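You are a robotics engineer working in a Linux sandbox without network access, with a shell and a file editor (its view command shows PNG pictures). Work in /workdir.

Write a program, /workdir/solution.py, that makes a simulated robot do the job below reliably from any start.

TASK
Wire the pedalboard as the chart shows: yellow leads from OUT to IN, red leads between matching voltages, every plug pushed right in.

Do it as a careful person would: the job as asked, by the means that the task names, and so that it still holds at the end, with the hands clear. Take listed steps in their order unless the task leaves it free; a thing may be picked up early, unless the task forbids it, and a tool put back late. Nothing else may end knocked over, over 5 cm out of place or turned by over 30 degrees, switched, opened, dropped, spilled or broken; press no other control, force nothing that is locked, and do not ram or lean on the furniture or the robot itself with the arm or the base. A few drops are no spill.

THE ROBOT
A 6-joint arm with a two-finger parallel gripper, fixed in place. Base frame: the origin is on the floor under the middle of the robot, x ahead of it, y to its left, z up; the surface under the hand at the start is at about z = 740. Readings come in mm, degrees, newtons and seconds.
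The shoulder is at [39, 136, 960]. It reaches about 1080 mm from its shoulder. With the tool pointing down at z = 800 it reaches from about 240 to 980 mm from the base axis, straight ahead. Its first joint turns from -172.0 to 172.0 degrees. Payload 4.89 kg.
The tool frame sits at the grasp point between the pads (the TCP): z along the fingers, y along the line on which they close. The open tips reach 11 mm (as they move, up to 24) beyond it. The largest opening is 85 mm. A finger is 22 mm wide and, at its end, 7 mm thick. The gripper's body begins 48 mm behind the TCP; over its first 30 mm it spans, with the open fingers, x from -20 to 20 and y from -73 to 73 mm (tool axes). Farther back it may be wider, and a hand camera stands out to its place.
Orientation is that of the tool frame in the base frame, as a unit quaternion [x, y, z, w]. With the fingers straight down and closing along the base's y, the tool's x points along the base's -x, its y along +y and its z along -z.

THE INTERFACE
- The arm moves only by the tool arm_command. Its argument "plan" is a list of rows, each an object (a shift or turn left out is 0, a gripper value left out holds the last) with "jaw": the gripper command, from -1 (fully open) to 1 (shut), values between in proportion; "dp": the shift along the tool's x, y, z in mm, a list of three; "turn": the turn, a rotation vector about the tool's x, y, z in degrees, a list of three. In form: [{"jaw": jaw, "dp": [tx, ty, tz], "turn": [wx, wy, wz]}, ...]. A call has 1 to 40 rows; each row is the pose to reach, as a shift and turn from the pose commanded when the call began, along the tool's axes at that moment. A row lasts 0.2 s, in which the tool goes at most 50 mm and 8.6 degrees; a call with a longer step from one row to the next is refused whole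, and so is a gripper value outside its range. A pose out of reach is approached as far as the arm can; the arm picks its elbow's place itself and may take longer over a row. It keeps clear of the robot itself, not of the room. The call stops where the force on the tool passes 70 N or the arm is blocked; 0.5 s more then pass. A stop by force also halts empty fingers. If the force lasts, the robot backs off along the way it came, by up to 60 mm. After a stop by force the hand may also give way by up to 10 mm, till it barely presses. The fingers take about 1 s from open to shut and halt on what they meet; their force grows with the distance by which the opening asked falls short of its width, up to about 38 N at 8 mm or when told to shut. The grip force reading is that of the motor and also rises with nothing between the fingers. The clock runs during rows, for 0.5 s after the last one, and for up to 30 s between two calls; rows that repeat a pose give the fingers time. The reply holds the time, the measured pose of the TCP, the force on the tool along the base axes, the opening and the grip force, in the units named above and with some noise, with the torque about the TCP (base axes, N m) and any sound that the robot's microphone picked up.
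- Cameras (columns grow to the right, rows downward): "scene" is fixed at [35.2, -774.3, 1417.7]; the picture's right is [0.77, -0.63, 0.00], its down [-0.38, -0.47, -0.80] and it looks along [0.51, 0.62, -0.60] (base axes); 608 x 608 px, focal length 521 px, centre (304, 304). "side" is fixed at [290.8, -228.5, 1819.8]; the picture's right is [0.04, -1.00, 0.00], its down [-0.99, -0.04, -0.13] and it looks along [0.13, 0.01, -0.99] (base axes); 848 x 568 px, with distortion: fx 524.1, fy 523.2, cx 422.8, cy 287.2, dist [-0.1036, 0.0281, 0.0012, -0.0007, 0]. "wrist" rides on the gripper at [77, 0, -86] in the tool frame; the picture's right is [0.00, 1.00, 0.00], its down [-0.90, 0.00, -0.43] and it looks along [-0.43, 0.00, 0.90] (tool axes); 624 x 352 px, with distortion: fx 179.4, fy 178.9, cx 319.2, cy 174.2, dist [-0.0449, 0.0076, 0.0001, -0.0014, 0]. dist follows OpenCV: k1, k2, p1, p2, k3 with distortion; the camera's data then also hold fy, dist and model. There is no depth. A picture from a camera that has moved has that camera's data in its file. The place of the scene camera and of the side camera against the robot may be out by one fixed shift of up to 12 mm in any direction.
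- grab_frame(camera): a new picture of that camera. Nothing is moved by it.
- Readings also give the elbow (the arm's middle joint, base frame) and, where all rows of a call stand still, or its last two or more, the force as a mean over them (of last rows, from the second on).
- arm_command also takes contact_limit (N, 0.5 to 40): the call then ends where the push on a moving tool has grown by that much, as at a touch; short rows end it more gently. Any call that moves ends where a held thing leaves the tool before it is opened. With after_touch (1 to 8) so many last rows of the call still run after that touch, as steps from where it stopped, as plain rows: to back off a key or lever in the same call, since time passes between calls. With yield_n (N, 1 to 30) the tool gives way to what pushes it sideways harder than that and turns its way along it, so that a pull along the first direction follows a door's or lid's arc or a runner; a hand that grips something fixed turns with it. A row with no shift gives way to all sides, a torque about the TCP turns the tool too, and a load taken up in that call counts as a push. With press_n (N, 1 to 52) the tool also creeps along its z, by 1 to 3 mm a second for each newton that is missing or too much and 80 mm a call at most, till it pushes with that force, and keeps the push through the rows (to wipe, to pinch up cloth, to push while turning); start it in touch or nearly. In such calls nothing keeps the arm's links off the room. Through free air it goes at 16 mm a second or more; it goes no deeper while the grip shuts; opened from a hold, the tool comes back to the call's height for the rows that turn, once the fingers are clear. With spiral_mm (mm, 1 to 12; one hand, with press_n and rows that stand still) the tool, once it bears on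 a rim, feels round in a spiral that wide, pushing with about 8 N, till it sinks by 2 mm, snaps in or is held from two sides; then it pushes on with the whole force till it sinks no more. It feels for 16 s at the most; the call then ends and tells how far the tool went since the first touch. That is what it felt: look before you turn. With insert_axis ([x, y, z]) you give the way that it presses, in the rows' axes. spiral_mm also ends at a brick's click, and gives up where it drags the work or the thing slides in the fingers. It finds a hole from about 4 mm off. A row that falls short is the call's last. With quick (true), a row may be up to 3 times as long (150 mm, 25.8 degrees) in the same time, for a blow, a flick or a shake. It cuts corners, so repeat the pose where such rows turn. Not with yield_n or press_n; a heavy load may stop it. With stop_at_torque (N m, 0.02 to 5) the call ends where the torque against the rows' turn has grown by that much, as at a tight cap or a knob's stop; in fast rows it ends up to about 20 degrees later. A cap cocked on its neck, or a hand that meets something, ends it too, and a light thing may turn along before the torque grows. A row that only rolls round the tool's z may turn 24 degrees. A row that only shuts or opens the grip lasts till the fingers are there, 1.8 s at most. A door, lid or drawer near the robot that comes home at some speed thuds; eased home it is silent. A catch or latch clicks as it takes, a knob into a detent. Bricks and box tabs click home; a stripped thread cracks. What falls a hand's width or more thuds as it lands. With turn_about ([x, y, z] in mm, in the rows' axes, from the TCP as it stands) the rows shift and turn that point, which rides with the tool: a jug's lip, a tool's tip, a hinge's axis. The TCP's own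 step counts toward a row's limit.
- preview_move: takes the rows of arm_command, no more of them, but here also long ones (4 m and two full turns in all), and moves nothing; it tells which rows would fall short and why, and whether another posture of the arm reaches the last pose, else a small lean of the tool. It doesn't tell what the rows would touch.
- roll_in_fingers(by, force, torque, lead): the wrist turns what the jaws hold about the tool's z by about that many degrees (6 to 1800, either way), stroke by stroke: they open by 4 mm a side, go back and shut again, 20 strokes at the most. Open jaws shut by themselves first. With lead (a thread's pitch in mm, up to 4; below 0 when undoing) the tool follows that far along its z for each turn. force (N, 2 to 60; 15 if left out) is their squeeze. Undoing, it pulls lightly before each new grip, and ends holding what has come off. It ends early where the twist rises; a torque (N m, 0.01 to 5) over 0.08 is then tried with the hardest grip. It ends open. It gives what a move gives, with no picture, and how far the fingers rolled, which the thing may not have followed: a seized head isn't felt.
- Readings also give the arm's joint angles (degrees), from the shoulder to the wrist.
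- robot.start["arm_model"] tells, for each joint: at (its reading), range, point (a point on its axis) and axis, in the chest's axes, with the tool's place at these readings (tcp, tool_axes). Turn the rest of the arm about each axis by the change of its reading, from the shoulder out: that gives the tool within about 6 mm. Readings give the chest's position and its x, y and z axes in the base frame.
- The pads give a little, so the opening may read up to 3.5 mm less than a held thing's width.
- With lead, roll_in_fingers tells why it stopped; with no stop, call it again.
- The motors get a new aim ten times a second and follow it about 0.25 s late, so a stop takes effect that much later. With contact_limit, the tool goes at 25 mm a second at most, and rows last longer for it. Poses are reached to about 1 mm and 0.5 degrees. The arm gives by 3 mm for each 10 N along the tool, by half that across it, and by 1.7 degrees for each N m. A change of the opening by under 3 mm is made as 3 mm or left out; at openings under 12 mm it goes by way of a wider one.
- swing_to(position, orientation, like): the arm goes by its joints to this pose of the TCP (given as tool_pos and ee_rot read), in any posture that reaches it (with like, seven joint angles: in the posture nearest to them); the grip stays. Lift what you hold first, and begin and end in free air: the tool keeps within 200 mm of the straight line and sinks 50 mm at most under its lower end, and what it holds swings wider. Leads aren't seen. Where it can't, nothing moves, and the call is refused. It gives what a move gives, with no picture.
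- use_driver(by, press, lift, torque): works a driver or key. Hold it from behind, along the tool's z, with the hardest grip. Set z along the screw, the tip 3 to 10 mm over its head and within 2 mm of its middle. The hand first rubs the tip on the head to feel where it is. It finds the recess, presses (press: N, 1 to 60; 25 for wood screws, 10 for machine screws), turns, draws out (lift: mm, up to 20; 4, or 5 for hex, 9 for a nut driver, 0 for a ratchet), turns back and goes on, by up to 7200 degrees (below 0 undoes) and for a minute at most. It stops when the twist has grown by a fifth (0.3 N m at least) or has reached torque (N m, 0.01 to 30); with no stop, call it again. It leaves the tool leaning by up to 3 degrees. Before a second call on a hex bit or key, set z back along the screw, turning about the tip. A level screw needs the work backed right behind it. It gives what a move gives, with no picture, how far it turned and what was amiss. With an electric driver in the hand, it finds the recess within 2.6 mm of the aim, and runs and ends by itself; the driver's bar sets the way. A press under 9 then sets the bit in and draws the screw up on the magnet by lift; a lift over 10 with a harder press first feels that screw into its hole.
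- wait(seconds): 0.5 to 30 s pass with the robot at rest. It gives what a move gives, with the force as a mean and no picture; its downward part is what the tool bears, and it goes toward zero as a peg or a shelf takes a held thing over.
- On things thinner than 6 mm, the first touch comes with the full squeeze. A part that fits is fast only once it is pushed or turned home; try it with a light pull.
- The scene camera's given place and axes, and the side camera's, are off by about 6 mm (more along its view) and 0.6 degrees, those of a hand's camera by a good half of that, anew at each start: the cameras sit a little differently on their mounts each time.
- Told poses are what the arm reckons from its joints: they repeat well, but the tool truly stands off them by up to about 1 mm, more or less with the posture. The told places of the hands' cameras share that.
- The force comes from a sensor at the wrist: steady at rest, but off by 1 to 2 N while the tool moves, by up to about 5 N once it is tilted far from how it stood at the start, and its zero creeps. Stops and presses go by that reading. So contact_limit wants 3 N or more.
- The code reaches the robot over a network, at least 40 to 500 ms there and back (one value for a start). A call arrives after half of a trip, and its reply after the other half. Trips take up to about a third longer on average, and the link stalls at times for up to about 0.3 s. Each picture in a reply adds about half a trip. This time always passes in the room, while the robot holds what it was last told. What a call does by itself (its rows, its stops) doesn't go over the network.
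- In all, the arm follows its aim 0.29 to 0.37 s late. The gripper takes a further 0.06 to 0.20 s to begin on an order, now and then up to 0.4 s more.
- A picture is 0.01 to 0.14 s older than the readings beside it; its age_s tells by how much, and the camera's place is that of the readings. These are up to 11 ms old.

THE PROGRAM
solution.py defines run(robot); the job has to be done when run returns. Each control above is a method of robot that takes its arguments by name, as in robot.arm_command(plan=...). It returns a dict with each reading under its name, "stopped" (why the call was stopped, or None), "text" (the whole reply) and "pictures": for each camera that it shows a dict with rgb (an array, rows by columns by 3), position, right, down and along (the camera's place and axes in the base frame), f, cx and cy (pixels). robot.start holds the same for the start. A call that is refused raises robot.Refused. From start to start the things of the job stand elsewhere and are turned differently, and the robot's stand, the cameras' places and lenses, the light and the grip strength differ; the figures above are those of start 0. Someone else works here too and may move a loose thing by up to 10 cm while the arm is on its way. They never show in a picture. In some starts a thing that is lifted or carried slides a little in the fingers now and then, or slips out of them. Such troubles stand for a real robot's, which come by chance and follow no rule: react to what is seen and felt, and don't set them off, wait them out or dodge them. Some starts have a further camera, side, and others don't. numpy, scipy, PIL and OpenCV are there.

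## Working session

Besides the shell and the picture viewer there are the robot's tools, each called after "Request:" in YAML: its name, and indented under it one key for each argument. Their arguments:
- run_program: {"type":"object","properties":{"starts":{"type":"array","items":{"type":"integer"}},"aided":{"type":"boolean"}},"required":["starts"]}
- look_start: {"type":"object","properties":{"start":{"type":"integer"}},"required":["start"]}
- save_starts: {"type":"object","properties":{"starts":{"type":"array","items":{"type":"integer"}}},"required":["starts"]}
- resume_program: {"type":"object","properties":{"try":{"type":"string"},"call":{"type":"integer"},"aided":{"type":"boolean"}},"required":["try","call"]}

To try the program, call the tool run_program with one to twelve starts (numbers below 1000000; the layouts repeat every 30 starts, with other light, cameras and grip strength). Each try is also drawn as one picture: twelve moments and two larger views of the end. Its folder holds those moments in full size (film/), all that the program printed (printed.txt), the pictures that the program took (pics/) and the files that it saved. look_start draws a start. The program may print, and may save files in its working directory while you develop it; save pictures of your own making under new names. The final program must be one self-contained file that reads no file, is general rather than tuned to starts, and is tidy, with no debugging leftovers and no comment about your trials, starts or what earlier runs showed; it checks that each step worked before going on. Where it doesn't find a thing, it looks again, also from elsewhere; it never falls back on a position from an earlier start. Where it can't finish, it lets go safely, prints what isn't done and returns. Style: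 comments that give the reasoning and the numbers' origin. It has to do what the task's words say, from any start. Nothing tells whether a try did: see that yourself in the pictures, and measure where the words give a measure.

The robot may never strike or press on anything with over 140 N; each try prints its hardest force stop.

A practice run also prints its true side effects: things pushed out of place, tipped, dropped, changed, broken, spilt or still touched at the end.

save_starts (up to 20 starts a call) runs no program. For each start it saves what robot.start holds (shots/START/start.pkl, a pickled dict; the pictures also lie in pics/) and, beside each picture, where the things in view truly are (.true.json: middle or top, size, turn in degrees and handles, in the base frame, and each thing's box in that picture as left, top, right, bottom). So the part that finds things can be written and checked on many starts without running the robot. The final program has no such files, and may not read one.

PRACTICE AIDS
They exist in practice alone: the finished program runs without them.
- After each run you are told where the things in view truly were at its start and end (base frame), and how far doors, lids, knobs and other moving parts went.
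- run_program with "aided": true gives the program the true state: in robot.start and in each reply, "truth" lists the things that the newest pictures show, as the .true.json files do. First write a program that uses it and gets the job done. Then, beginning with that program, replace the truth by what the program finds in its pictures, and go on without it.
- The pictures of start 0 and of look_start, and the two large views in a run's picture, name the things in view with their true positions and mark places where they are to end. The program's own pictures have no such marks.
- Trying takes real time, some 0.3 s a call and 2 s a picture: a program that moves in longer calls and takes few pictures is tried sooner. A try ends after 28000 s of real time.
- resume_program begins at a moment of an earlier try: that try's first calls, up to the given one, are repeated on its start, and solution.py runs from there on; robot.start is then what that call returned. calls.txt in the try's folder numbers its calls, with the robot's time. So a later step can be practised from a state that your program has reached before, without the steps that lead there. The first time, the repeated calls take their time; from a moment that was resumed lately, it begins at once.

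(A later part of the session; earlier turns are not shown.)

```bash
cd /workdir && sed -n 255,600p src/50_job.py
```

```text
        return [other for other in self.loose if apart(plug, other)]

    def refit(self, views, plug, reach):
        """The plug as all these views show it; taken to lie flat where it nearly does."""
        found = find_plugs(views, plug.kind, plug.middle + box_points([-reach] * 3, [reach] * 3, 2.0), False, 1)
        fitted = max([fit_free(views, plug), *found], key=lambda p: p.quality)
        if fitted.quality < 0.55 or np.linalg.norm(fitted.middle - plug.middle) > 2 * reach:
            log('LOST', show(self.room, plug), show(self.room, fitted))  # DEV
            raise Setback('the plug is not where it was')
        flat = self.room.table + plug.kind.radius
        log('FIT', len(views), show(self.room, fitted))  # DEV
        if fitted.middle[2] < flat + 1.5 and fitted.axis[2] > -0.06:      # only its cord can tip it, tail up
            level = Plug(plug.kind, np.append(fitted.middle[:2], flat), unit(fitted.axis * (1, 1, 0)))
            fitted = fit_lying(views, level)
        return fitted


# ---------------------------------------------------------------------------------------------
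# Handling plugs.
# ---------------------------------------------------------------------------------------------
PECKS = ((0, 0), (-2.5, 0), (2.5, 0), (-5, 0), (0, 2.2), (0, -2.2), (5, 0))     # a hole takes a pin 1.5 mm off
STIFFNESS = 2.9         # N for each mm that the arm is asked past a contact
GRIP_PUSH = 18.0        # N; from about 21 N on a barrel slides through the pads
MOST_PUSH = 55.0        # N; a push fit takes 45 N at most
LEANS = (0.0, 6.0, -6.0, 12.0, -12.0)       # of a patch plug that stands loose in its jack
PROUD = 3.0             # plugs that have snapped home look up to 2.2 mm higher than flush


class Handler(Lookout):
    """Takes plugs, puts them down and plugs them in."""

    def ease_to(self, pose):
        """The last few mm to a pose close to something hard. At speed a touch would be a blow."""
        if not self.arm.move(pose, step=5.0, settle=1, contact_limit=8.0):
            if np.linalg.norm(self.arm.measured[0] - pose[0]) > 3.0:
                raise Setback('something is in the way')

    def pick(self, plug, views, name, wish=None, skip=()):
        """Takes a plug that these views show, after measuring it from close by.

        Returns where it was, and whether it is held in a way that it can be put into this socket.
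        """
        arm, room = self.arm, self.room
        arm.opening, lying = work_opening(plug.kind), plug.middle[2] < room.table + 20
        grasp = plan_grasp(room, plug, name, self.others(plug), views, wish, skip)
        if grasp and lying and len(views) < 2:
            views = [*views, self.look_across(plug, views[0])]
            plug = self.refit(views, plug, 8.0)
            grasp = plan_grasp(room, plug, name, self.others(plug), views, wish, skip)
        if grasp:
            self.travel(shifted(grasp.pose, grasp.approach), skip=skip)
            views = [*views, arm.look()]
            plug = self.refit(views, plug, 5.0)
            grasp = plan_grasp(room, plug, name, self.others(plug), views, azimuth_of(grasp.pose[1][:, 0]), skip)
        if not grasp:
            if lying and not self.spread(plug, views):
                self.slide_out(plug)
            raise Setback('there was no room to take the plug')
        self.shut_on(plug, grasp, skip)
        self.loose = self.others(plug)
        return plug, grasp.direct

    def spread(self, plug, views):
        """Parts the plugs of a patch lead by opening the fingers between its cords, as one of them
        can't be slid without the other. False if it doesn't lie that way."""
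        arm, pose = self.arm, plan_spreading(self.room, plug, self.others(plug), views)
        if pose is None:
            return False
        arm.opening = 0.0
        self.travel(shifted(pose, APPROACH * UP))
        arm.resync()
        self.move(shifted(pose, 15 * UP), step=20.0)
        self.ease_to(pose)
        arm.look()  # DEV
        arm.grip(SPREAD)
        self.move(pose, settle=25)      # the cord takes some seconds to keep a new shape
        arm.look()  # DEV
        arm.grip(SPREAD / 2)
        self.back_off(APPROACH * UP)
        log('SPREAD', show(self.room, plug))  # DEV
        return True

    def slide_out(self, plug):
        """Makes room for the fingers beside a plug, by sliding it lengthwise under one fingertip.

        A finger that is pushed down between two barrels jams, and a plug that is rolled aside
        is rolled back by its cord.
        """
        arm, room = self.arm, self.room
        way = plan_sliding(room, plug, self.others(plug), not all(apart(plug, end) for end in self.free_ends.values()))
        if way is None:
            return
        arm.opening = SLIDING
        self.travel(shifted(way[0], 50 * UP))
        near = find_plugs([arm.look()], plug.kind, plug.middle + box_points((-12, -12, 0), (12, 12, 0), 2.0), True, 2)
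        miss = min([other.middle - plug.middle for other in near], key=np.linalg.norm, default=np.full(3, 99.0))
        log('SLIDE', show(room, plug), [show(room, p) for p in near], ((way[-1][0] - way[0][0]) @ room.board.rot).round(1))  # DEV
        if np.linalg.norm(miss) > 8:
            raise Setback('the plug is not where it was')
        way = [shifted(pose, miss) for pose in way]
        arm.resync()
        self.move(shifted(way[0], 10 * UP), way[0], step=10.0, settle=1)
        self.move(*[way[0]] * 5, *way, step=4.0, settle=1, press_n=4.0)
        arm.look()  # DEV
        self.move(shifted(way[-1], 40 * UP), step=10.0)

    def shut_on(self, plug, grasp, skip):
        arm, kind = self.arm, plug.kind
        log('GRASP', round(grasp.score, 1), hand_angles(*grasp.pose).round(), np.degrees(np.arccos(plug.axis @ grasp.pose[1][:, 2])).round(), grasp.direct, true_miss(self, plug))  # DEV
        if np.linalg.norm(grasp.pose[0] + grasp.approach - arm.pose[0]) > 10:
            self.travel(shifted(grasp.pose, grasp.approach), skip=skip)
        arm.resync()
        self.move(shifted(grasp.pose, grasp.approach / 3), step=20.0)
        self.ease_to(grasp.pose)
        held, arm.tare = plug.to_tool(arm.measured), arm.force
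        arm.grip(0.0)
        if abs(arm.width - 2 * kind.radius) > 1.5:
            raise Setback(f'the fingers shut to {arm.width:.0f} mm')
        # The pads have centred the plug and turned it into their plane.
        self.held = Plug(kind, held.middle * (1, 0, 1), unit(held.axis * (1, 0, 1)))

    def let_go(self):
        """Opens the fingers a little, and rises clear of what they held."""
        self.held = None
        self.arm.grip(work_opening(YELLOW))
        self.back_off(20 * UP, 30 * UP - 25 * self.arm.pose[1][:, 2])

    def carry_lead(self, goal, settle):
        """Lifts a whole lead by the plug that is held until it hangs free, then takes it to the goal."""
        room, hang = self.room, self.held.kind.hang
        here = self.arm.pose[0]
        beneath = room.board.origin[2] if room.board_distance(np.append(here[:2], 790.0)) < 20 else room.table
        via = [np.append(here[:2], max(here[2], beneath + hang + 45))]
        sides = np.sign(room.board.to_local([here, goal[0]])[:, 0])
        if self.held.kind is RED and sides[0] != sides[1]:
            # To the far side it goes in front of the sockets, where nothing stands high.
            via += [room.board.to_base([230 * side, -60, hang + 50]) for side in sides]
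        self.travel(goal, hang=hang, via=via, settle=settle)

    def put_down(self, name, bonus):
        """Lays the lead that is held where it is easy to take to this socket. The bonus counts for
        taking it by the same plug again."""
        way = plan_put_down(self.room, self.held, name, self.arm.pose[0], self.loose, self.scans)
        if way is None:
            raise Setback('no room to put the lead down')
        self.carry_lead(way[0], 3)
        self.move(way[1], step=15.0)
        self.ease_to(way[2])
        self.loose.append(self.held.to_base(self.arm.measured))
        self.put = self.loose[-1], bonus
        log('PUT', show(self.room, self.loose[-1]))  # DEV
        self.let_go()

    def check_hold(self):
        """Follows a plug that has slid along in the fingers, unless a cord hides it. Returns the view."""
        view, plug = self.arm.look(), self.held.to_base(self.arm.measured)
        offset = axial_offset(view, plug)
        log('HOLD', offset, in_hand(self))  # DEV
        if offset is not None:
            self.held = self.held.moved(offset * self.held.axis)
        else:
            frame = axes(plug.axis, view.position - plug.tail)
            boot = plug.tail + grid((0.65 * plug.kind.radius,), (-1.2, 0, 1.2), range(2, 8)) @ frame.T
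            if clutter([view], boot).max() < 0.5:
                raise Setback('the plug sits askew in the fingers')
        return view

    def lean_at(self, name, wish, spread=75):
        lean = plan_lean(self.room, self.held, name, wish, spread)
        if lean is None:
            raise Setback(f'no room for the hand at {name}')
        return lean.azimuth

    def over(self, name, lean, height):
        """The pose with the held plug's pin this high over a socket."""
        return upright_pose(self.held, self.room.board.socket(name) + (self.held.kind.pin + height) * UP, lean)

    def pin_offset(self, name):
        """From a socket's mouth to the tip of the held plug, by the arm's readings."""
        return self.held.to_base(self.arm.measured).tip - self.room.board.socket(name)

    def standing_in(self, view, name, kind, tilts=(0.0,)):
        """The plug that stands in this socket, right in or not, if the view shows one. One that is
        only started may lean to the side a little: tilts are the angles to try."""
        home, mouth = self.room.plug_in(name, kind), self.room.board.socket(name)
        across = unit(np.cross(UP, view.position - mouth))
        for tilt in np.radians(tilts):
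            axis = np.sin(tilt) * across - np.cos(tilt) * UP
            plug = Plug(kind, mouth - kind.barrel / 2 * axis, axis)
            offset = axial_offset(view, plug, kind.pin + 4)
            if offset is not None:
                plug = plug.moved(offset * axis)
                fitted = fit_plug([view], plug, across[None], across[None])
                log('STANDING', name, round(np.degrees(tilt)), offset, ((fitted.tip - plug.tip) @ across).round(1), round(fitted.quality, 2), true_miss(self, plug))  # DEV
                if offset > -0.88 * kind.pin and np.linalg.norm(fitted.tip - plug.tip) < 3:
                    return home.moved(-offset * UP)
        return None

    def find_hole(self, name, lean):
        """Starts the pin in its socket. On the rim it doesn't sink under a second, harder push.

        Then it tries next to that, first along the hand's lean, where the pads don't centre a plug.
        It is lifted for each try, as dragging it would turn it in the fingers.
        """
        arm = self.arm
        arm.resync()
        for along, aside in PECKS:
            off = along * heading(lean) + aside * heading(lean + 90.0)
            hover, touch, push = (shifted(self.over(name, lean, height), off) for height in (HOVER, -2.5, -6.0))
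            arm.tare, arm.snapped = arm.force, False
            self.move(hover, touch, step=8.0, settle=1)
            before = arm.measured[0][2]
            self.move(push, step=8.0, settle=1)
            log('PROBE', along, aside, round(before - arm.measured[0][2], 1), self.pin_offset(name).round(1), arm.load.round(1))  # DEV
            # What it has just sunk and how deep it is add up to 2.4 mm at most on the rim, to 3.2 in a hole.
            if before - arm.measured[0][2] - self.pin_offset(name)[2] > 2.8:
                return
            self.move(hover, step=8.0, settle=2)
            self.check_hold()
        raise Setback(f'the pin did not find {name}')

    def push_down(self, most, longest):
        """Pushes in steps of at most longest, until the plug snaps home or bears the most force."""
        arm, start = self.arm, self.arm.measured[0][2]
        for _ in range(30):
            missing = (GRIP_PUSH if arm.snapped else most) - arm.load[2]
            if missing < 3 or start - arm.measured[0][2] > YELLOW.pin:
                break
            # A side load jams the pin, so the hand gives way to it: the arm takes 7 N for a mm.
            step = arm.load * (1, 1, 0) / 7 - min(missing / STIFFNESS + 1, longest) * UP
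            self.move(shifted(arm.pose, step), settle=2)
            log('PUSH', round(start - arm.measured[0][2], 1), arm.load.round(1), arm.snapped)  # DEV
        self.move(shifted(arm.pose, max(arm.load[2], 0.0) / STIFFNESS * UP), settle=1)

    def push_in(self, name, exit_way=(), tries=2):
        """Pushes in the held plug, whose pin is started in this socket, lets go and backs off: by the
        shifts of exit_way, or else along the fingers."""
        arm, kind = self.arm, self.held.kind
        self.push_down(GRIP_PUSH, 8.0)
        if not arm.snapped:
            with suppress(Setback):     # with its pin in the socket, it can't be askew
                self.check_hold()
            if self.pin_offset(name)[2] > -2.0:
                self.move(shifted(arm.pose, 4 * HOVER * UP))
                raise Setback(f'the plug does not enter {name}')
        felt = self.room.plug_in(name, kind).moved((self.pin_offset(name)[2] + kind.pin) * UP)
        held, self.held = self.held, None
        self.started.add(name)
        arm.grip(2 * kind.radius + 8)
        arm.resync()
        rot = arm.pose[1]
        right_in, plug = self.confirm(name, felt)
        if plug and not right_in and tries > 1:
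            self.move((plug.middle - rot @ held.middle, rot), step=10.0, turn=5.0, settle=2)
            self.start_anew(name, held)
            self.push_in(name, exit_way, tries - 1)
            return
        if right_in:
            self.started.remove(name)
            self.room.seated[name] = kind
        self.back_off(*(exit_way or [10 * UP - 45 * rot[:, 2]]))
        if not right_in:
            raise Setback(f'the plug is not home in {name}')

    def start_anew(self, name, held):
        """A plug that stays proud under the hardest push may have a cord under it. So it is drawn
        out, high enough for a cord to spring back, and comes in low from the side, sweeping it away."""
        arm, lean = self.arm, hand_angles(*self.arm.pose)[0]
        arm.grip(0.0)
        if not arm.shift(90 * UP, step=15.0, contact_limit=GRIP_PUSH):
            raise Setback(f'the plug is stuck in {name}')
        self.held = held
        self.check(True)
        self.started.remove(name)
        arm.resync()
        self.check_hold()
        aside = (25 if name in OUTLETS else -25) * self.room.board.v
        low = self.over(name, lean, HOVER / 2)
        for pose in (shifted(arm.pose, aside), shifted(low, aside), low):
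            self.move(pose, step=15.0, contact_limit=SNAG)
        self.find_hole(name, lean)

    def plug_in(self, name, lean, exit_way=()):
        """From over a socket: puts the held plug right in and lets go."""
        self.find_hole(name, lean)
        self.push_in(name, exit_way)

    def push_standing(self, name, kind):
        """Pushes in the plug in this socket, if a close look shows it standing proud there."""
        arm, room, skip = self.arm, self.room, (name,)
        arm.opening = work_opening(kind)
        plug = room.plug_in(name, kind).moved(0.75 * kind.pin * UP)
        grasp = plan_grasp(room, plug, name, [], [], room.board.facing + 180.0, skip)
        if not grasp:
            raise Setback(f'no room to take the plug in {name}')
        self.travel(shifted(grasp.pose, grasp.approach), skip=skip)
        standing = self.standing_in(arm.look(), name, kind, LEANS)
        if not standing or (name in room.seated and standing.face[2] < room.board.origin[2] + PROUD):
            self.started.discard(name)
            return
        room.seated.pop(name, None)
        self.started.add(name)
        self.shut_on(standing, grasp._replace(pose=shifted(grasp.pose, standing.middle - plug.middle)), skip)
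        arm.snapped = False
        self.push_in(name)

    def confirm(self, name, felt):
        """With the open fingers round a plug that was pushed in: presses it until it is seen to be
        right in. Where a cord hides it, the place at which the fingers last felt it has to do.

        Returns whether it is right in, and the plug as it stands, if that is known.
        """
        arm, home, rot = self.arm, self.room.plug_in(name, felt.kind), self.arm.pose[1]
        # With the pads beside the boot, the camera sees all of the barrel.
        beside_boot = (home.tail - 2 * UP - rot @ (PAD, 0, TIP), rot)
        for attempt in range(4):
            self.move(beside_boot, step=20.0, turn=5.0, settle=1)
            plug = self.standing_in(arm.look(), name, home.kind) or felt
            right_in = plug and (plug.middle - home.middle)[2] < PROUD and (arm.snapped or attempt > 0)
            if right_in or not plug or attempt == 3:
                return right_in, plug
            felt = self.press_home(plug)

    def press_home(self, plug):
        """Shut on the boot, the fingers bear on the barrel's shoulder, and can push with any force.

        They lean just enough for the cord to pass the palm, with their lower corners on the axis.
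        Returns the plug as they leave it; None if they found no boot.
        """
        arm, opening, felt = self.arm, self.arm.opening, None
        rot, corner = hand_rotation(hand_angles(*arm.pose)[0], -20.0), (PAD - 1, 0, TIP)
        shoulder = plug.tail - plug.kind.boot * UP
        self.move((shoulder + 3 * UP - rot @ corner, rot), step=10.0, turn=5.0, settle=2)
        arm.tare, arm.snapped = arm.force, False
        arm.grip(0.0)
        log('PRESS', arm.width)  # DEV
        if 4.5 < arm.width < 10:        # on the boot, not on the cord or the barrel
            self.push_down(MOST_PUSH, 4.0)
            felt = plug.moved((arm.measured[0] + rot @ corner - shoulder)[2] * UP)
            log('FELT', round(felt.face[2] - self.room.board.origin[2], 1))  # DEV
        arm.grip(opening)
        return felt


# ---------------------------------------------------------------------------------------------
# The job.
```

```bash
cd /workdir && cat src/35_plan.py
```

```text
# ---------------------------------------------------------------------------------------------
# Planning: routes, viewpoints, grasps, and where to lay things.
# ---------------------------------------------------------------------------------------------
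GRASP_ANGLES = (36.0, 42.0, 48.0)       # steeper suits the table, flatter suits the sockets
FETCH_ANGLES = (55.0, 72.0, 90.0)       # from either end, for a plug that is only to be moved
HOVER = 4.0                             # a pin's height over its socket before it goes in
SLIDING = 26.0                          # the opening at which one finger alone bears on a plug
SPREAD = 40.0                           # the opening that parts a patch lead's plugs by a finger or two
APPROACH = 45.0                         # the last, straight part of the way to a plug

Grasp = namedtuple('Grasp', 'score pose approach direct')
Lean = namedtuple('Lean', 'score azimuth')
Load = namedtuple('Load', 'plug anchor hang', defaults=(None, 0.0))


def work_opening(kind):
    """6 mm to spare on each side of a barrel."""
    return 2 * kind.radius + 12.0


def route_slack(room, positions, rots, opening, load, skip):
    """How much room there is at each pose of a route: a row for each part of the arm and its load.

    The table counts as higher by the leads on it, and cords count less than hard things.
    """
    free = room.clearance(positions, rots, opening, skip=skip)
    slack = [free.pads + 2, free.rest - 2, np.maximum(free.table - 12, np.minimum(free.table, 2)),
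             np.maximum(free.cords, 0.3 * free.cords) + 6, free.wrist + 6]
    if load:
        tip, tail = positions + rots @ load.plug.tip, positions + rots @ load.plug.tail
        slack += [room.distance(tip, skip=skip), tip[:, 2] - room.table, room.cord_distance(tip, skip) + 6]
        if load.anchor is not None:
            slack.append(load.plug.kind.cord - 10 - np.linalg.norm(tail - load.anchor, axis=1))
        if load.hang:
            below = positions[:, None] - np.linspace(0.5, 1.0, 4)[:, None] * load.hang * UP
            gaps = np.minimum(room.distance(below), room.cord_distance(below))
            slack.append(np.maximum(np.minimum(gaps, below[..., 2] - room.table).min(1) - 8, 0))
    return np.array(slack)


def route_cost(room, corners, opening, load=None, skip=()):
    """Infinite if the route through these poses is tighter on the way than at its ends."""
    positions, rots = interpolate([corners[0], *corners], 15.0, 4.0)
    slack = route_slack(room, positions, rots, opening, load, skip)
    at_ends = slack[:, [0, -1]].min(1, keepdims=True)
    if (slack[:, 3:] < np.clip(np.minimum(at_ends, max(at_ends.min(), -4.0)), -30.0, 2.0) - 2.0).any():
        return np.inf
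    slack = slack.min(0)
    # The arm cuts corners at speed, so 20 mm of room is worth a detour. Loops of cord catch on
    # fingers that go across, far less on those that go up or down.
    across = np.linalg.norm(np.diff((positions + TIP * rots[..., 2])[:, :2], axis=0), axis=1)
    return (len(slack) + 2 * len(corners) + 0.03 * np.sum(np.maximum(20 - slack, 0) ** 2)
            + 0.04 * (across + 1) @ room.tangle(positions, rots)[1:])


def cheapest(room, routes, opening, load=None, skip=()):
    """The best of some routes, without its first pose; None if none of them is free."""
    costs = [route_cost(room, corners, opening, load, skip) for corners in routes]
    return routes[np.argmin(costs)][1:] if np.isfinite(min(costs)) else None


def turning_along(points, first, last, rest=None, share=0.0):
    """Poses along a chain of points, the hand's angles going from first to last. If rest is given
    (azimuths at both ends, pitch), they pass through that, which takes this share of the way."""
    lengths = np.cumsum([0.0, *np.linalg.norm(np.diff(points, axis=0), axis=1) + 1e-3])
    knots, angles = [0.0, 1.0], [first, last]
    if rest:
        knots, angles = [0.0, share, 1 - share, 1.0], [first, (rest[0], rest[2], 0), (rest[1], rest[2], 0), last]
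    stops = np.union1d(lengths / lengths[-1], knots)
    positions = np.stack([np.interp(stops, lengths / lengths[-1], column) for column in np.transpose(points)], 1)
    return list(zip(positions, hand_rotation(*(np.interp(stops, knots, column) for column in np.transpose(angles)))))


def plan_route(room, start, goal, opening, load=None, skip=(), via=()):
    """The corners of the cheapest of some up-across-down routes, or None if none of them is free.

    Near the robot the arm reaches best with the fingers straight down, and far from it with the
    hand leaning toward it, so some routes pass through these postures.
    """
    first, last = hand_angles(*start), hand_angles(*goal)
    heights = [(z, z) for z in room.board.origin[2] + np.array([-99, 50, 110, 170, 230, 300])]
    heights += [(start[0][2] + a, goal[0][2] + b) for a, b in ((40, 40), (100, 0), (0, 100), (40, 150))]
    heights = {(max(low, start[0][2]), max(high, goal[0][2])) for low, high in heights}
    turns = [(None, 0.0), *itertools.product([(first[0], last[0], 0.0), (180.0, 180.0, -35.0)], (0.01, 0.35))]
    routes = []
    for (low, high), turn in itertools.product(sorted(heights), turns):
        corners = turning_along([(*start[0][:2], low), *via, (*goal[0][:2], high)], first, last, *turn)
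        routes.append([start, *corners[int(low == start[0][2]):len(corners) - int(high == goal[0][2])], goal])
    return (cheapest(room, routes, opening, load, skip)
            or cheapest(room, detours(start, goal, via), opening, load, skip))


def detours(start, goal, via):
    """Routes for far out, where the stretched arm can't turn the hand: it turns nearer the robot."""
    routes = []
    for nearer, higher, lift in grid((120, 240), (80, 160, 240), (5, 50, 110)):
        ends = [position + higher * UP - nearer * unit((position - SHOULDER) * (1, 1, 0))
                for position in (start[0], *via, goal[0])]
        if via:
            ends[0][2] = ends[1][2] = via[0][2]
        routes.append([start, shifted(start, lift * UP), *turning_along(ends, hand_angles(*start), hand_angles(*goal)),
                       shifted(goal, lift * UP), goal])
    return routes


def plan_carry(room, start, goal, load, sweep):
    """The route for a power lead's second plug: up over the first, round, and down from behind.

    A slack cord beside a leaning hand catches on the fingers' knuckles. So the hand stays upright,
    with the cord hanging below it, until the cord's other end is at its back.

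    An earlier lead may stand in a loop that reaches 45 mm past a pedal's jack, and the fingers would
    press it under the plug. With sweep they come down in front of it, and push it back.
    """
    first, last = hand_angles(*start), hand_angles(*goal)
    u, v, _ = room.board.to_local([load.anchor, goal[0]]).T
    for front, height, pitch in grid((60, 45, 30, 0) if sweep else (0,), (255, 220, 185), (10, 0, -12)):
        apex = room.board.to_base([u[0], v[0], height])
        behind = room.board.to_base([u.mean(), v.max() + 20, 175.0])
        low = shifted(goal, front * (0.1 * UP - room.board.v))
        corners = [start, (apex, hand_rotation(first[0], pitch)), (apex, hand_rotation(last[0], pitch)),
                   (behind, hand_rotation(last[0], min(pitch, last[1] / 2))), shifted(low, 100 * UP),
                   *[low] * bool(front), goal]
        if np.isfinite(route_cost(room, corners, 12.0, load)):
            return corners[1:]
    return None


def plan_view(room, target, distance, opening, now, wish):
    """The free pose with a clear sight of the target that scores most, by wish(sights) less the
    hand's turn to get there; None if there is none."""
    angles = grid(np.arange(0, 360, 15), np.arange(-45, 46, 15))
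    poses = viewpoint(target, distance, *angles.T)
    sights = unit(target - poses[0] - poses[1] @ CAMERA)
    slack = route_slack(room, *poses, opening, None, ()).min(0)
    line = target - sights[:, None] * np.linspace(18, distance, 16)[:, None]
    turns = np.abs(hand_angles(*poses) - hand_angles(*now)).sum(1)
    score = (wish(sights) - turns / 600 - 0.03 * np.maximum(25 - slack, 0) - 0.04 * room.tangle(*poses)
             - 0.15 * np.maximum(8 - room.distance(line).min(1), 0) - 0.02 * np.maximum(Posture(*poses).span - 740, 0))
    best = np.argmax(np.where(slack > 8, score, -np.inf))
    return (poses[0][best], poses[1][best]) if slack[best] > 8 else None


def plan_lean(room, held, name, wish, spread):
    """A score, and the azimuth near wish to which the hand can lean while it plugs in here;
    None if there is no room for it."""
    leans = wish + np.arange(-spread, spread + 1, 7.5)
    faces = room.board.socket(name) + np.array([0.0, 20.0, 45.0])[:, None, None] * UP
    positions, rots = upright_pose(held, faces, leans)
    free = room.clearance(positions, np.broadcast_to(rots, (3, *rots.shape)), 2 * held.kind.radius + 8, skip=(name,))
    slack = np.min([free.pads + 4, free.rest, np.maximum(free.cords, 0.3 * free.cords) + 8, free.wrist + 3], (0, 1))
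    stretch = np.maximum(heading(leans)[:, 0], 0)       # leaning away from the robot
    score = np.where(slack > 3, np.minimum(slack, 10) - 0.03 * np.abs(leans - wish) - 6 * stretch, -np.inf)
    return Lean(score.max(), leans[np.argmax(score)]) if slack.max() > 3 else None


def plan_grasp(room, plug, name, loose, views, wish=None, skip=()):
    """The best direct grasp (one to put the plug into this socket with), else the best of any kind;
    None if there is none. At an outlet a steep grasp would bring the camera down on the pack;
    at the pedals it can be as steep as lets the fingers pass over the knobs.

    Where a loose plug lies close, the hand may go off the middle, to get a finger in between.
    """
    reversed_plug = Plug(plug.kind, plug.middle, -plug.axis)
    crowded = any(np.linalg.norm(other.middle - plug.middle) < 70 for other in loose)
    depths = (10.0, plug.kind.radius - 0.7, plug.kind.radius - 2.0)
    steep = () if name in OUTLETS else (55.0,) if plug.kind is YELLOW else (54.0, 58.0)
    for direct, ends, angles in ((True, [plug], GRASP_ANGLES + steep), (False, [plug, reversed_plug], FETCH_ANGLES)):
        for offsets in [(0.0,), (-4.5, -2.5, 2.5, 4.5)][:1 + crowded]:
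            grasps = [Grasp(*best_side(room, *choice, loose, offsets, views, wish, skip), direct)
                      for choice in itertools.product(ends, angles, depths)]
            best = max(grasps, key=lambda grasp: grasp.score)
            if np.isfinite(best.score):
                return best
    return None


def best_side(room, plug, angle, depth, loose, offsets, views, wish, skip):
    """Score, pose and approach of the best way round a plug to take it, with the hand off its
    middle by one of the offsets, and near the azimuth wish."""
    kind = plug.kind
    up, aside = axes(plug.axis, UP + 1e-3 * room.board.v).T[:2]
    turns = [0.0] if plug.middle[2] < room.table + 20 else np.radians(np.arange(0.0, 360.0, 15.0))
    turns, off = grid(turns, offsets).T
    sides = np.cos(turns)[:, None] * up + np.sin(turns)[:, None] * aside
    positions, rots = grasp_pose(plug, sides, angle, depth)
    positions = positions + off[:, None] * rots[..., 1]
    approaches = APPROACH * unit(sides + UP)
    way = positions + np.array([0.0, 0.3, 0.65, 1.0])[:, None, None] * approaches
    free = room.clearance(way, np.broadcast_to(rots, (4, *rots.shape)), work_opening(kind), loose, skip)
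    free = Clearance(*np.min(free, 1))
    score = (1.5 * np.minimum(free.pads, 4) + 0.8 * np.minimum(free.rest, 12) + 0.3 * np.minimum(free.cords, 0)
             + 0.2 * np.minimum(free.wrist - 15, 0) + 1.2 * min(depth, kind.radius) + 0.3 * depth - 0.15 * angle)
    if wish is not None:
        score -= 0.06 * np.abs(wrap(azimuth_of(rots[..., 0]) - wish))
    # Cords that lie where the pads come down would be pinched along.
    landing = grid((-PAD, -PAD / 2), (-1, 1), (TIP - 6, TIP)) * (1, work_opening(kind) / 2, 1)
    landing = positions[:, None] + landing @ np.swapaxes(rots, 1, 2)
    score -= 8 * (clutter(views, landing) * (landing[..., 2] < room.table + 12)).max(1) + 1.5 * np.abs(off)
    # If it must, the wrist may brush a patch lead's arch, which springs back from a third of its height.
    fits = (free.pads > -1.0) & (free.rest > 2) & (free.table > 0) & (free.wrist > -28) & (rots[:, 2, 2] < -0.25)
    score = np.where(fits, score, -np.inf)
    index = np.argmax(score)
    return score[index], (positions[index], rots[index]), approaches[index]


def plan_sliding(room, plug, loose, tied=False):
    """For a plug that lies too close to something for a finger: poses that slide it out under one
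    fingertip, lengthwise and on an arc; None if there is no room for that. One that is tied to a
    socket by its cord can only go tail first."""
    aside, plans = unit(np.cross(UP, plug.axis)), []
    for side, way, facing in grid((1, -1), (-1,) if tied else (1, -1), (0, 180)):
        centre = plug.middle + 80 * side * aside
        turns = Rotation.from_rotvec(side * way * np.linspace(0, 40, 5)[:, None] * UP, degrees=True).as_matrix()
        # The plug lags a little behind the finger. The idle finger is on the inside of the arc.
        start = (plug.middle - 4 * way * plug.axis + (SLIDING / 2 + 3.5) * side * aside
                 + (plug.kind.radius + 2 + tip_reach(SLIDING)) * UP)
        poses = centre + turns @ (start - centre), turns @ hand_rotation(azimuth_of(plug.axis) + facing, 0.0)
        free = Clearance(*np.min(room.clearance(*poses, SLIDING), 1))
        ends = np.array([plug.tip, plug.middle, plug.tail]) - centre
        gap = room.distance(centre + ends @ turns[-1].T, loose).min() - plug.kind.radius
        if min(gap, free.pads, free.rest - 8, free.wrist) > 0 and np.ptp(Posture(*poses).roll) < 90:
            # Pulled by its head, it leaves its neighbour's cord behind too.
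            plans.append((min(gap, 25) + 8 * way - abs(Posture(*poses).roll[0]) / 100, len(plans), list(zip(*poses))))
    return max(plans)[2] if plans else None


def plan_spreading(room, plug, loose, views):
    """For a patch plug that lies against its partner: a pose with the shut fingers on the bare
    table between their two cords; None if there is none."""
    poses = []
    for other in loose:
        if plug.kind is other.kind is YELLOW and np.linalg.norm(other.middle - plug.middle) < 35:
            frame = axes(UP, plug.axis + other.axis)
            between = np.append((plug.tail + other.tail)[:2] / 2, room.table + 1.0)
            footprint = box_points((-PAD - 1, -9, 2), (PAD + 1, 9, 2), 1.5) @ frame.T
            for back, aside, facing in grid(range(20, 56, 5), range(-9, 10, 3), (0, 180)):
                place = between + frame @ (-back, aside, 0)
                pose = place + TIP * UP, hand_rotation(azimuth_of(frame[:, 0]) + facing, 0.0)
                free = room.clearance(*pose, SPREAD, loose)
                if min(free.pads, free.rest - 8, free.wrist) > 0 and clutter(views, place + footprint).max() < 0.5:
                    poses.append((back + abs(aside) + abs(Posture(*pose).roll) / 100, len(poses), pose))
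    return min(poses)[2] if poses else None


def ease_of_taking(room, plug, name, loose, spread):
    """How well a plug that is to be laid like this can be taken, should its cord turn it by spread."""
    grasps = [plan_grasp(room, Plug(plug.kind, plug.middle - 10 * plug.axis, heading(azimuth_of(plug.axis) + turn)),
                         name, loose, []) for turn in (-spread, 0, spread)]
    return np.mean([grasp.score if grasp and grasp.direct else -10.0 for grasp in grasps])


def plan_put_down(room, held, name, now, loose, views):
    """Poses that lay a whole lead on a bare part of the table, its cord trailing; None if there is none."""
    kind, places = held.kind, []
    trail = kind.cord / 2 + 30
    area = box_points((-trail, -60, -kind.radius), (60, 60, -kind.radius), 6)
    for u, v, turn in grid((-440, -380, -320, -260, 260, 320, 380, 440), np.arange(-180, 181, 45), range(0, 360, 30)):
        plug = Plug(kind, room.board.to_base([u, v, kind.radius - BOARD_HEIGHT]), heading(room.board.facing + turn))
        spot = plug.middle + area @ axes(UP, plug.axis).T
        if room.distance(spot[::7]).min() > 5:
            places.append((150 * bare(views, spot).mean() - np.linalg.norm(plug.middle - now) / 40, plug))
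    ways = []
    for score, plug in sorted(places, key=lambda place: -place[0]):
        down = lying_pose(held, plug.middle + 1.5 * UP, azimuth_of(plug.axis))
        way = [shifted(down, kind.hang * UP - 0.6 * trail * plug.axis), shifted(down, 25 * UP - 15 * plug.axis), down]
        if route_slack(room, *interpolate([way[0], *way], 15.0), work_opening(kind), None, ()).min() > 0:
            ways.append((score + 2 * ease_of_taking(room, plug, name, loose, 35), way))
        if len(ways) == 30:
            break
    return max(ways, key=lambda way: way[0])[1] if ways else None


def laying_places(room, first, second, loose, bearings):
    """Where a power lead's free end can lie while the other is in the first socket, each with a
    score for how well it can be taken to the second; the best first.

    Its cord turns it till it points away from the socket, and lets it lie 240 mm from there,
    give or take 40 mm. So it is kept away from the loose plugs and the cords behind them.
    """
    socket, places = room.board.socket(first), []
    for away in heading(bearings):
        plug = Plug(RED, np.append((socket + 240 * away)[:2], room.table + RED.radius), away)
        spot = plug.middle + box_points((-40, -20, 0), (70, 20, 0), 4) @ axes(UP, away).T
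        cord = socket + np.linspace(15, 150, 20)[:, None] * away + 35 * UP
        # Nearer the robot than the pedals, the table may end.
        if (room.board.to_local(spot)[:, 1].min() > -110 and room.distance(spot).min() > 5
                and min(room.distance(cord, skip=(first,)).min(), room.cord_distance(cord, (first,)).min()) > 6):
            crowding = sum(ramp(segment_distance(spot, other.tip, other.tail - 110 * other.axis), 45, 5).mean()
                           for other in loose)
            places.append((ease_of_taking(room, plug, second, [], 10) - 14 * crowding, plug))
    return sorted(places, key=lambda place: -place[0])


def plan_laying(room, first, second, loose, held):
    """For a power lead on its way to the first socket: how its free end will lie, the hand's
    lean at the socket, and the way there; None if there is none.

    The free end is dragged behind the plug that is held. The cord has to leave the hand at its
    back, so the hand must be able to lean the other way.
    """
    plans = []
    for score, laid in laying_places(room, first, second, loose, np.arange(0.0, 360.0, 7.5)):
        lean = plan_lean(room, held, first, azimuth_of(-laid.axis), 60)
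        over = room.board.socket(first) + (RED.pin + HOVER) * UP
        way = lean and plan_drag(room, held, laid, upright_pose(held, over, lean.azimuth))
        if way:
            plans.append((score + 0.5 * lean.score, laid, lean.azimuth, way))
    return max(plans, key=lambda plan: plan[0])[1:] if plans else None


def plan_turning(room, first, second, loose, held, start):
    """For a free end that is held the wrong way: the poses that lay it down again, nearby if
    that can be, so that it can be taken the right way; None if there are none."""
    anchor = room.plug_in(first, RED).tail
    bearing = azimuth_of(start[0] - anchor)
    for spread in (30.0, 180.0):
        for score, laid in laying_places(room, first, second, loose, bearing + np.arange(-spread, spread, 7.5)):
            down = lying_pose(held, laid.middle + 1.5 * UP, azimuth_of(laid.axis))
            free = room.clearance(*down, work_opening(RED), loose)
            if score > -5 and min(free.pads, free.rest, free.wrist + 20) > 2:
                corners = plan_route(room, start, shifted(down, 25 * UP), 12.0, Load(held, anchor), (first,))
                if corners:
                    return [*corners, shifted(down, 10 * UP), down]
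    return None


def plan_drag(room, held, laid, hover):
    """Poses that lower a hanging plug to the table beyond laid, tip it over and drag it there."""
    touch = laid.tip + 25 * laid.axis
    tipped, end = touch + (RED.hang - 40) * UP - 15 * laid.axis, hover[0] + 12 * UP
    points = [touch + (RED.hang + 20) * UP, tipped, 0.3 * tipped + 0.7 * end, end]
    last, ways = hand_angles(*hover), []
    for share, pitch in itertools.product((0.0, 0.5, 1.0), (last[1], 0.0)):
        first = (last[0] + share * (180.0 - last[0]), pitch, 0.0)
        way = [*turning_along(points[:3], first, last), (points[3], hover[1]), hover]
        slack = route_slack(room, *interpolate([way[0], *way], 15.0, 4.0), 12.0, Load(held), ()).min(0)
        if slack.min() > 1:
            ways.append((share + np.mean(np.maximum(20 - slack, 0)), len(ways), way))
    return min(ways)[2] if ways else None
```

```bash
cd /workdir && cat src/00_head.py src/30_model.py
```

```text
"""Wire the pedalboard: three yellow patch leads and four red power leads.

Lengths are in mm and angles in degrees. Board coordinates have their origin in the middle of the
pedals' row of sockets, u to the right along that row, v to the back and the third axis up.
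"""
import itertools
from collections import namedtuple
from contextlib import suppress
from dataclasses import dataclass, replace

import cv2
import numpy as np
from scipy.optimize import least_squares
from scipy.spatial.transform import Rotation

UP = np.array([0.0, 0.0, 1.0])

# ---------------------------------------------------------------------------------------------
# The things. Sizes are measured in calibrated pictures of the hand camera.
# ---------------------------------------------------------------------------------------------
TABLE_Z = 740.0
BOARD_HEIGHT = 65.5             # table to the tops of the pedals and of the battery pack
PLATE_HEIGHT = 14.0             # the black plate under them
PEDALS = {'ECHO': -158.4, 'TREMOLO': -52.8, 'DRIVE': 52.8, 'FUZZ': 158.4}     # u of each middle
OUTLETS = {'18V': -90.0, '15V': -30.0, '12V': 30.0, '9V': 90.0}
OUTLET_V = 77.0
SOCKETS = {f'{pedal} {name}': (u + du, 0.0) for pedal, u in PEDALS.items()
           for name, du in (('OUT', -30.0), ('DC', 0.0), ('IN', 30.0))}
SOCKETS.update({name: (u, OUTLET_V) for name, u in OUTLETS.items()})

# What the chart shows, in the order of work. The patch leads come first, as the limp power leads
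# could cover their jacks. The outlets are filled from the left, as the hand leans over those to
# the right. Of each power lead, the socket from which its free end lies handiest comes first.
PATCHES = [('ECHO IN', 'TREMOLO OUT'), ('TREMOLO IN', 'DRIVE OUT'), ('DRIVE IN', 'FUZZ OUT')]
FEEDS = [('18V', 'DRIVE DC'), ('15V', 'TREMOLO DC'), ('ECHO DC', '12V'), ('9V', 'FUZZ DC')]

CHART_HALF_WIDTH, CHART_LENGTH, CHART_LEAN = 210.0, 297.0, 30.0      # an A3 card, leaning back

RGB = {'blue': (40, 85, 180), 'orange': (225, 120, 35), 'green': (60, 145, 55),
       'red': (190, 35, 35), 'grey': (175, 178, 182), 'black': (45, 45, 48),
       'wood': (190, 165, 120), 'white': (200, 198, 192)}
PEDAL_COLOURS = ('blue', 'orange', 'green', 'red')


@dataclass(frozen=True)
class Kind:
    """A kind of lead. Each plug is a metal pin, a coloured barrel and a black boot, in a line."""
    colour: str
    radius: float
    barrel: float
    pin: float
    boot: float
    cord: float
    hang: float     # how far below the TCP the other plug ends when one is held up


YELLOW = Kind('yellow', 7.0, 30.0, 30.0, 10.0, 185.0, 125.0)
RED = Kind('red', 6.0, 26.0, 10.0, 10.0, 290.0, 275.0)


def unit(v):
    v = np.asarray(v, float)
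    return v / np.maximum(np.linalg.norm(v, axis=-1, keepdims=True), 1e-9)


def heading(azimuth):
    """The level direction at this angle from the base's x."""
    a = np.radians(azimuth)
    return np.stack([np.cos(a), np.sin(a), np.zeros_like(a)], -1)


def azimuth_of(v):
    return np.degrees(np.arctan2(v[..., 1], v[..., 0]))


def wrap(angle):
    return (angle + 180.0) % 360.0 - 180.0


def axes(z, x):
    """The right-handed frame with this z, and its x as near as can be to the one given."""
    z = unit(z)
    x = unit(x - np.sum(x * z, -1, keepdims=True) * z)
    return np.stack([x, np.cross(z, x), z], -1)


def grid(*ranges):
    return np.array(list(itertools.product(*ranges)), float)


class Frame:
    """An upright frame (the board's or the chart's); facing is the azimuth of its v."""

    def __init__(self, origin, facing):
        self.origin, self.facing = np.array(origin, float), float(facing)
        self.u, self.v = heading(facing - 90.0), heading(facing)
        self.rot = np.stack([self.u, self.v, UP], 1)

    def to_base(self, points):
        return np.asarray(points, float) @ self.rot.T + self.origin

    def to_local(self, points):
        return (np.asarray(points, float) - self.origin) @ self.rot

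    def socket(self, name):
        return self.to_base([*SOCKETS[name], 0.0])


# ---------------------------------------------------------------------------------------------
# The arm and the room as shapes, to plan with. Poses are (position, rotation matrix), also stacked.
# ---------------------------------------------------------------------------------------------
# Link lengths, from the joint axes in robot.start['arm_model'].
SHOULDER = np.array([60.0, 0.0, 960.0])
UPPER_ARM, FOREARM, FOREARM_SIDE, WRIST_SIDE, WRIST_LINK, HAND = 425.0, 392.0, 7.0, 134.0, 100.0, 242.0

TIP = 24.0                      # the nearly shut fingers reach this far past the TCP
PAD = 11.0                      # half of a finger's width
OPEN = 85.0
CAMERA = np.array([77.0, 0.0, -86.0])
TOOL_DOWN = np.diag([1.0, -1.0, -1.0])


def hand_rotation(azimuth, pitch, tilt=0.0):
    """The camera on the side azimuth; the fingers swung from straight down toward it by pitch."""
    angles = np.stack(np.broadcast_arrays(azimuth, tilt, -np.asarray(pitch, float)), -1)
    return Rotation.from_euler('ZXY', angles, degrees=True).as_matrix() @ TOOL_DOWN


class Posture:
    """The arm's elbow-up posture for tool poses, and whether it can take them with room to spare."""

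    def __init__(self, position, rot):
        z = rot[..., 2]
        self.wrist = position - HAND * z
        reach = self.wrist - SHOULDER
        radius = np.maximum(np.hypot(reach[..., 0], reach[..., 1]), WRIST_SIDE + 1)
        self.pan = azimuth_of(reach) - np.degrees(np.arcsin(WRIST_SIDE / radius))
        out, side = heading(self.pan), heading(self.pan + 90.0)
        link = unit(np.cross(z, side))
        self.roll = np.degrees(np.arctan2(np.sum(np.cross(-link, rot[..., 0]) * z, -1),
                                          np.sum(-link * rot[..., 0], -1)))
        self.knuckle = self.wrist - WRIST_LINK * link
        self.forearm_end = self.knuckle - (WRIST_SIDE - FOREARM_SIDE) * side
        ahead, above = np.sum((self.knuckle - SHOULDER) * out, -1), self.knuckle[..., 2] - SHOULDER[2]
        self.span = span = np.hypot(ahead, above)
        cosine = (UPPER_ARM ** 2 + span ** 2 - FOREARM ** 2) / (2 * UPPER_ARM * span)
        rise = np.arctan2(above, ahead) + np.arccos(np.clip(cosine, -1, 1))
        self.elbow = (SHOULDER + FOREARM_SIDE * side
                      + UPPER_ARM * (np.cos(rise)[..., None] * out + np.sin(rise)[..., None] * UP))
        # Folded tighter than 185 mm the wrist meets the shoulder; 817 mm is the stretched arm.
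        self.possible = ((span > 185) & (span < 800) & (ahead > 120) & (np.abs(self.roll) < 171)
                         & (np.abs(np.sum(z * side, -1)) < 0.94))

    def balls(self):
        """Centres and radii of balls round the wrist's housings and the forearm."""
        forearm = self.elbow - self.forearm_end
        centres = [self.knuckle, (self.knuckle + self.forearm_end) / 2, (self.knuckle + self.wrist) / 2]
        centres += [self.forearm_end + share * forearm for share in (0.0, 0.2, 0.45)]
        return np.stack(centres, -2), np.array([62.0, 48.0, 48.0, 62.0, 45.0, 45.0])


def tip_reach(opening):
    """The fingers move on an arc: wide open they reach 11 mm past the TCP."""
    return TIP - 13.0 * (max(opening - 10.0, 0.0) / 75.0) ** 2


def hand_balls(opening):
    """Balls (x, y, z, radius) that make up the hand in the tool frame; the first 24 are the pads."""
    tip, gap = tip_reach(opening), opening / 2
    balls = [(x, s * (gap + 3.5), tip - back, 3.5)
             for s in (-1, 1) for x in (-7.5, 0, 7.5) for back in (3.5, 11, 19, 27)]
    for s in (-1, 1):
        for x in (-1, 1):
            balls += [(5 * x, s * (gap + 8), tip - 38, 8), (6 * x, s * (gap + 14), tip - 52, 13),
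                      (7 * x, s * (0.3 * opening + 32), -45, 13),
                      (5 * x, s * (0.12 * opening + 47), -66, 15)]
        balls += [(0, 22 * s, -66, 20), (-47, 7 * s, -103, 19), (-47, 7 * s, -122, 19)]   # palm, box
    balls += [(0, 0, z, 40) for z in (-105, -130, -160, -195)] + [(0, 0, -242, 50), (0, 0, -265, 48)]
    balls += [(82, 0, -97, 21), (64, 0, -117, 12), (48, 0, -134, 12)]                 # camera, stalk
    return np.array(balls, float)


def segment_distance(points, start, end):
    along = end - start
    share = np.clip((points - start) @ along / (along @ along + 1e-9), 0, 1)
    return np.linalg.norm(points - start - share[..., None] * along, axis=-1)


def box_distance(points, middle, half):
    out = np.abs(points - middle) - half
    return np.linalg.norm(np.maximum(out, 0), axis=-1) + np.minimum(out.max(-1), 0)


Clearance = namedtuple('Clearance', 'pads rest table cords wrist')


class Room:
    """What the arm has to keep clear of."""

    def __init__(self, board, chart):
        self.board, self.chart = board, chart
        self.seated = {}        # socket name: the kind of plug that is home in it

    @property
    def table(self):
        return self.board.origin[2] - BOARD_HEIGHT

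    def plug_in(self, name, kind):
        """A plug as it stands when it is home in this socket."""
        return Plug(kind, self.board.socket(name) + kind.barrel / 2 * UP, -UP)

    def board_distance(self, points):
        local = self.board.to_local(points)
        distance = box_distance(local, (0, -3, PLATE_HEIGHT - BOARD_HEIGHT - 10), (214, 107, 10))
        distance = np.minimum(distance, box_distance(local, (0, 68, -30), (130, 25, 30)))
        # The pedals are alike and symmetric, so fold them all onto one half of one.
        local[..., 0] = np.abs(np.abs(np.abs(local[..., 0]) - 105.6) - 52.8)
        distance = np.minimum(distance, box_distance(local, (0, -42.5, -30), (44, 58, 30)))
        distance = np.minimum(distance, box_distance(local, (16, -49, 5), (3, 3, 5)) - 5.5)    # knob
        return np.minimum(distance, box_distance(local, (0, -90, 7), (1, 1, 7)) - 7.5)   # footswitch

    def chart_distance(self, points):
        """To the wedge that the chart fills, and to the wall, which is no nearer than its foot."""
        u, v, z = np.moveaxis(self.chart.to_local(points), -1, 0)
        lean = np.radians(CHART_LEAN)
        out = np.stack([np.abs(u) - CHART_HALF_WIDTH, z * np.sin(lean) - v * np.cos(lean),
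                        z - CHART_LENGTH * np.cos(lean)], -1)
        wedge = np.linalg.norm(np.maximum(out, 0), axis=-1) + np.minimum(out.max(-1), 0)
        foot = self.chart.to_base([[s * CHART_HALF_WIDTH, 185.0, 0] for s in (-1, 1)])
        return np.minimum(wedge - 8.0, foot[:, 0].max() - points[..., 0])     # 8: its pose's error

    def distance(self, points, loose=(), skip=()):
        """To the nearest hard thing above the table: with these loose plugs, without those sockets'."""
        distance = np.minimum(self.board_distance(points), self.chart_distance(points))
        for name, kind in self.seated.items():
            if name not in skip:
                foot = self.board.socket(name)
                distance = np.minimum(distance, segment_distance(
                    points, foot, foot + (kind.barrel + 3) * UP) - kind.radius)
        for plug in loose:
            distance = np.minimum(distance, segment_distance(points, plug.tip, plug.tail) - plug.kind.radius)
        return distance

    def cord_distance(self, points, skip=()):
        """To the cords of the plugs that are in. They give way, but shouldn't be caught."""
        distance = np.full(points.shape[:-1], 999.0)
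        local = self.board.to_local(points)
        for pair in PATCHES:        # the stiff yellow ones stand as arches
            count = sum(name in self.seated for name in pair)
            if count and not set(pair) & set(skip):
                middle = (SOCKETS[pair[0]][0] + SOCKETS[pair[1]][0]) / 2
                half = (26, 6, 45) if count == 2 else (34, 14, 55)
                distance = np.minimum(distance, box_distance(local, (middle, 0, 80), half))
        for name, kind in self.seated.items():      # the red ones bend over just above the boot
            if kind is RED and name not in skip:
                distance = np.minimum(distance, box_distance(local, (*SOCKETS[name], 46), (3, 3, 6)) - 5)
        return distance

    def tangle(self, positions, rots):
        """How deep the fingertips or the camera are in the space where finished power leads may
        stand in loops: up to 90 mm round the line that runs 70 mm over their two sockets."""
        points = np.stack([positions + TIP * rots[..., 2], positions + rots @ CAMERA])
        depth = np.zeros(positions.shape[:-1])
        for pair in FEEDS:
            if all(name in self.seated for name in pair):
                ends = [self.board.socket(name) + 70 * UP for name in pair]
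                depth = np.maximum(depth, 90 - segment_distance(points, *ends).min(0))
        return depth

    def clearance(self, position, rot, opening, loose=(), skip=()):
        """How far the pads and the rest of the arm keep off hard things, how far the pads are over
        the table, and the hand and the wrist from the cords; all -99 where the arm can't take the pose.

        The balls round the wrist's housings reach 15 mm lower than these do.
        """
        balls = hand_balls(opening)
        posture = Posture(position, rot)
        arm_centres, arm_radii = posture.balls()
        hand = position[..., None, :] + balls[:, :3] @ np.swapaxes(rot, -1, -2)
        centres, radii = np.concatenate([hand, arm_centres], -2), np.concatenate([balls[:, 3], arm_radii])
        gaps = self.distance(centres, loose, skip) - radii
        heights = centres[..., 2] - self.table - radii
        found = [gaps[..., :24], np.minimum(gaps, heights)[..., 24:], heights[..., :24],
                 self.cord_distance(hand, skip) - balls[:, 3], self.cord_distance(arm_centres) - arm_radii + 15]
        return Clearance(*(np.where(posture.possible, part.min(-1), -99.0) for part in found))


def hand_angles(position, rot):
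    """hand_rotation's angles, the azimuth in the turn that the last joint's stops allow."""
    azimuth, tilt, pitch = Rotation.from_matrix(rot @ TOOL_DOWN).as_euler('ZXY', degrees=True).T
    posture = Posture(position, rot)
    natural = posture.pan + 180.0 - posture.roll
    return np.stack([natural + wrap(azimuth - natural), -pitch, tilt], -1)


def interpolate(poses, step=45.0, turn=8.0):
    """Poses along straight legs through those given (the first left out), each a row's worth."""
    positions, rots = [], []
    for (p0, r0), (p1, r1) in zip(poses, poses[1:]):
        a0, a1 = hand_angles(p0, r0), hand_angles(p1, r1)
        count = int(np.ceil(max(np.linalg.norm(p1 - p0) / step, np.linalg.norm(a1 - a0) / turn, 0.1)))
        while True:
            shares = np.arange(count + 1)[:, None] / count
            leg = hand_rotation(*(a0 + shares * (a1 - a0)).T)
            turns = Rotation.from_matrix(np.swapaxes(leg[:-1], 1, 2) @ leg[1:]).magnitude()
            if np.degrees(turns.max()) <= turn + 0.2:
                break
            count += 1
        positions.append((p0 + shares * (p1 - p0))[1:])
        rots.append(leg[1:])
    return np.concatenate(positions), np.concatenate(rots)


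def viewpoint(target, distance, azimuth, pitch, tilt=0.0):
    """The pose from which the hand camera sees the target a little clear of the fingertips."""
    rot = hand_rotation(azimuth, pitch, tilt)
    sight = np.array([-np.sin(np.radians(12.0)), 0.0, np.cos(np.radians(12.0))])
    return target - rot @ (CAMERA + distance * sight), rot


def grasp_pose(plug, side, angle, depth):
    """The hand on a plug: its z at angle to the plug's axis, leaning out to side, camera outmost.

    One corner of each pad passes the axis by depth (on the table that can be the radius at most).
    The other corner is the lowest part of the hand once the plug is upright, so it stays a few
    mm behind the barrel's face.
    """
    sine, cosine = np.sin(np.radians(angle)), np.cos(np.radians(angle))
    z, x = cosine * plug.axis - sine * side, sine * plug.axis + cosine * side
    spare = min(plug.kind.barrel - 23.0, 5.0)
    corner = plug.face - min(2 * PAD * sine + spare, plug.kind.barrel - 5.0) * plug.axis - depth * side
    return corner - TIP * z + PAD * x, axes(z, x)


def upright_pose(held, face, azimuth):
    """The pose that holds a plug pin down with its face at a point, the hand leaning to azimuth."""
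    rot = hand_rotation(azimuth, -np.degrees(np.arctan2(held.axis[0], held.axis[2])))
    return face - rot @ held.face, rot


def lying_pose(held, middle, azimuth):
    """The pose that lays a plug flat with its middle at a point, its pin toward azimuth."""
    angle = np.degrees(np.arctan2(held.axis[0], held.axis[2]))
    rot = hand_rotation(azimuth + 180.0 * (angle < 0), np.copysign(90.0, angle) - angle)
    return middle - rot @ held.middle, rot


def shifted(pose, by):
    return pose[0] + by, pose[1]
```

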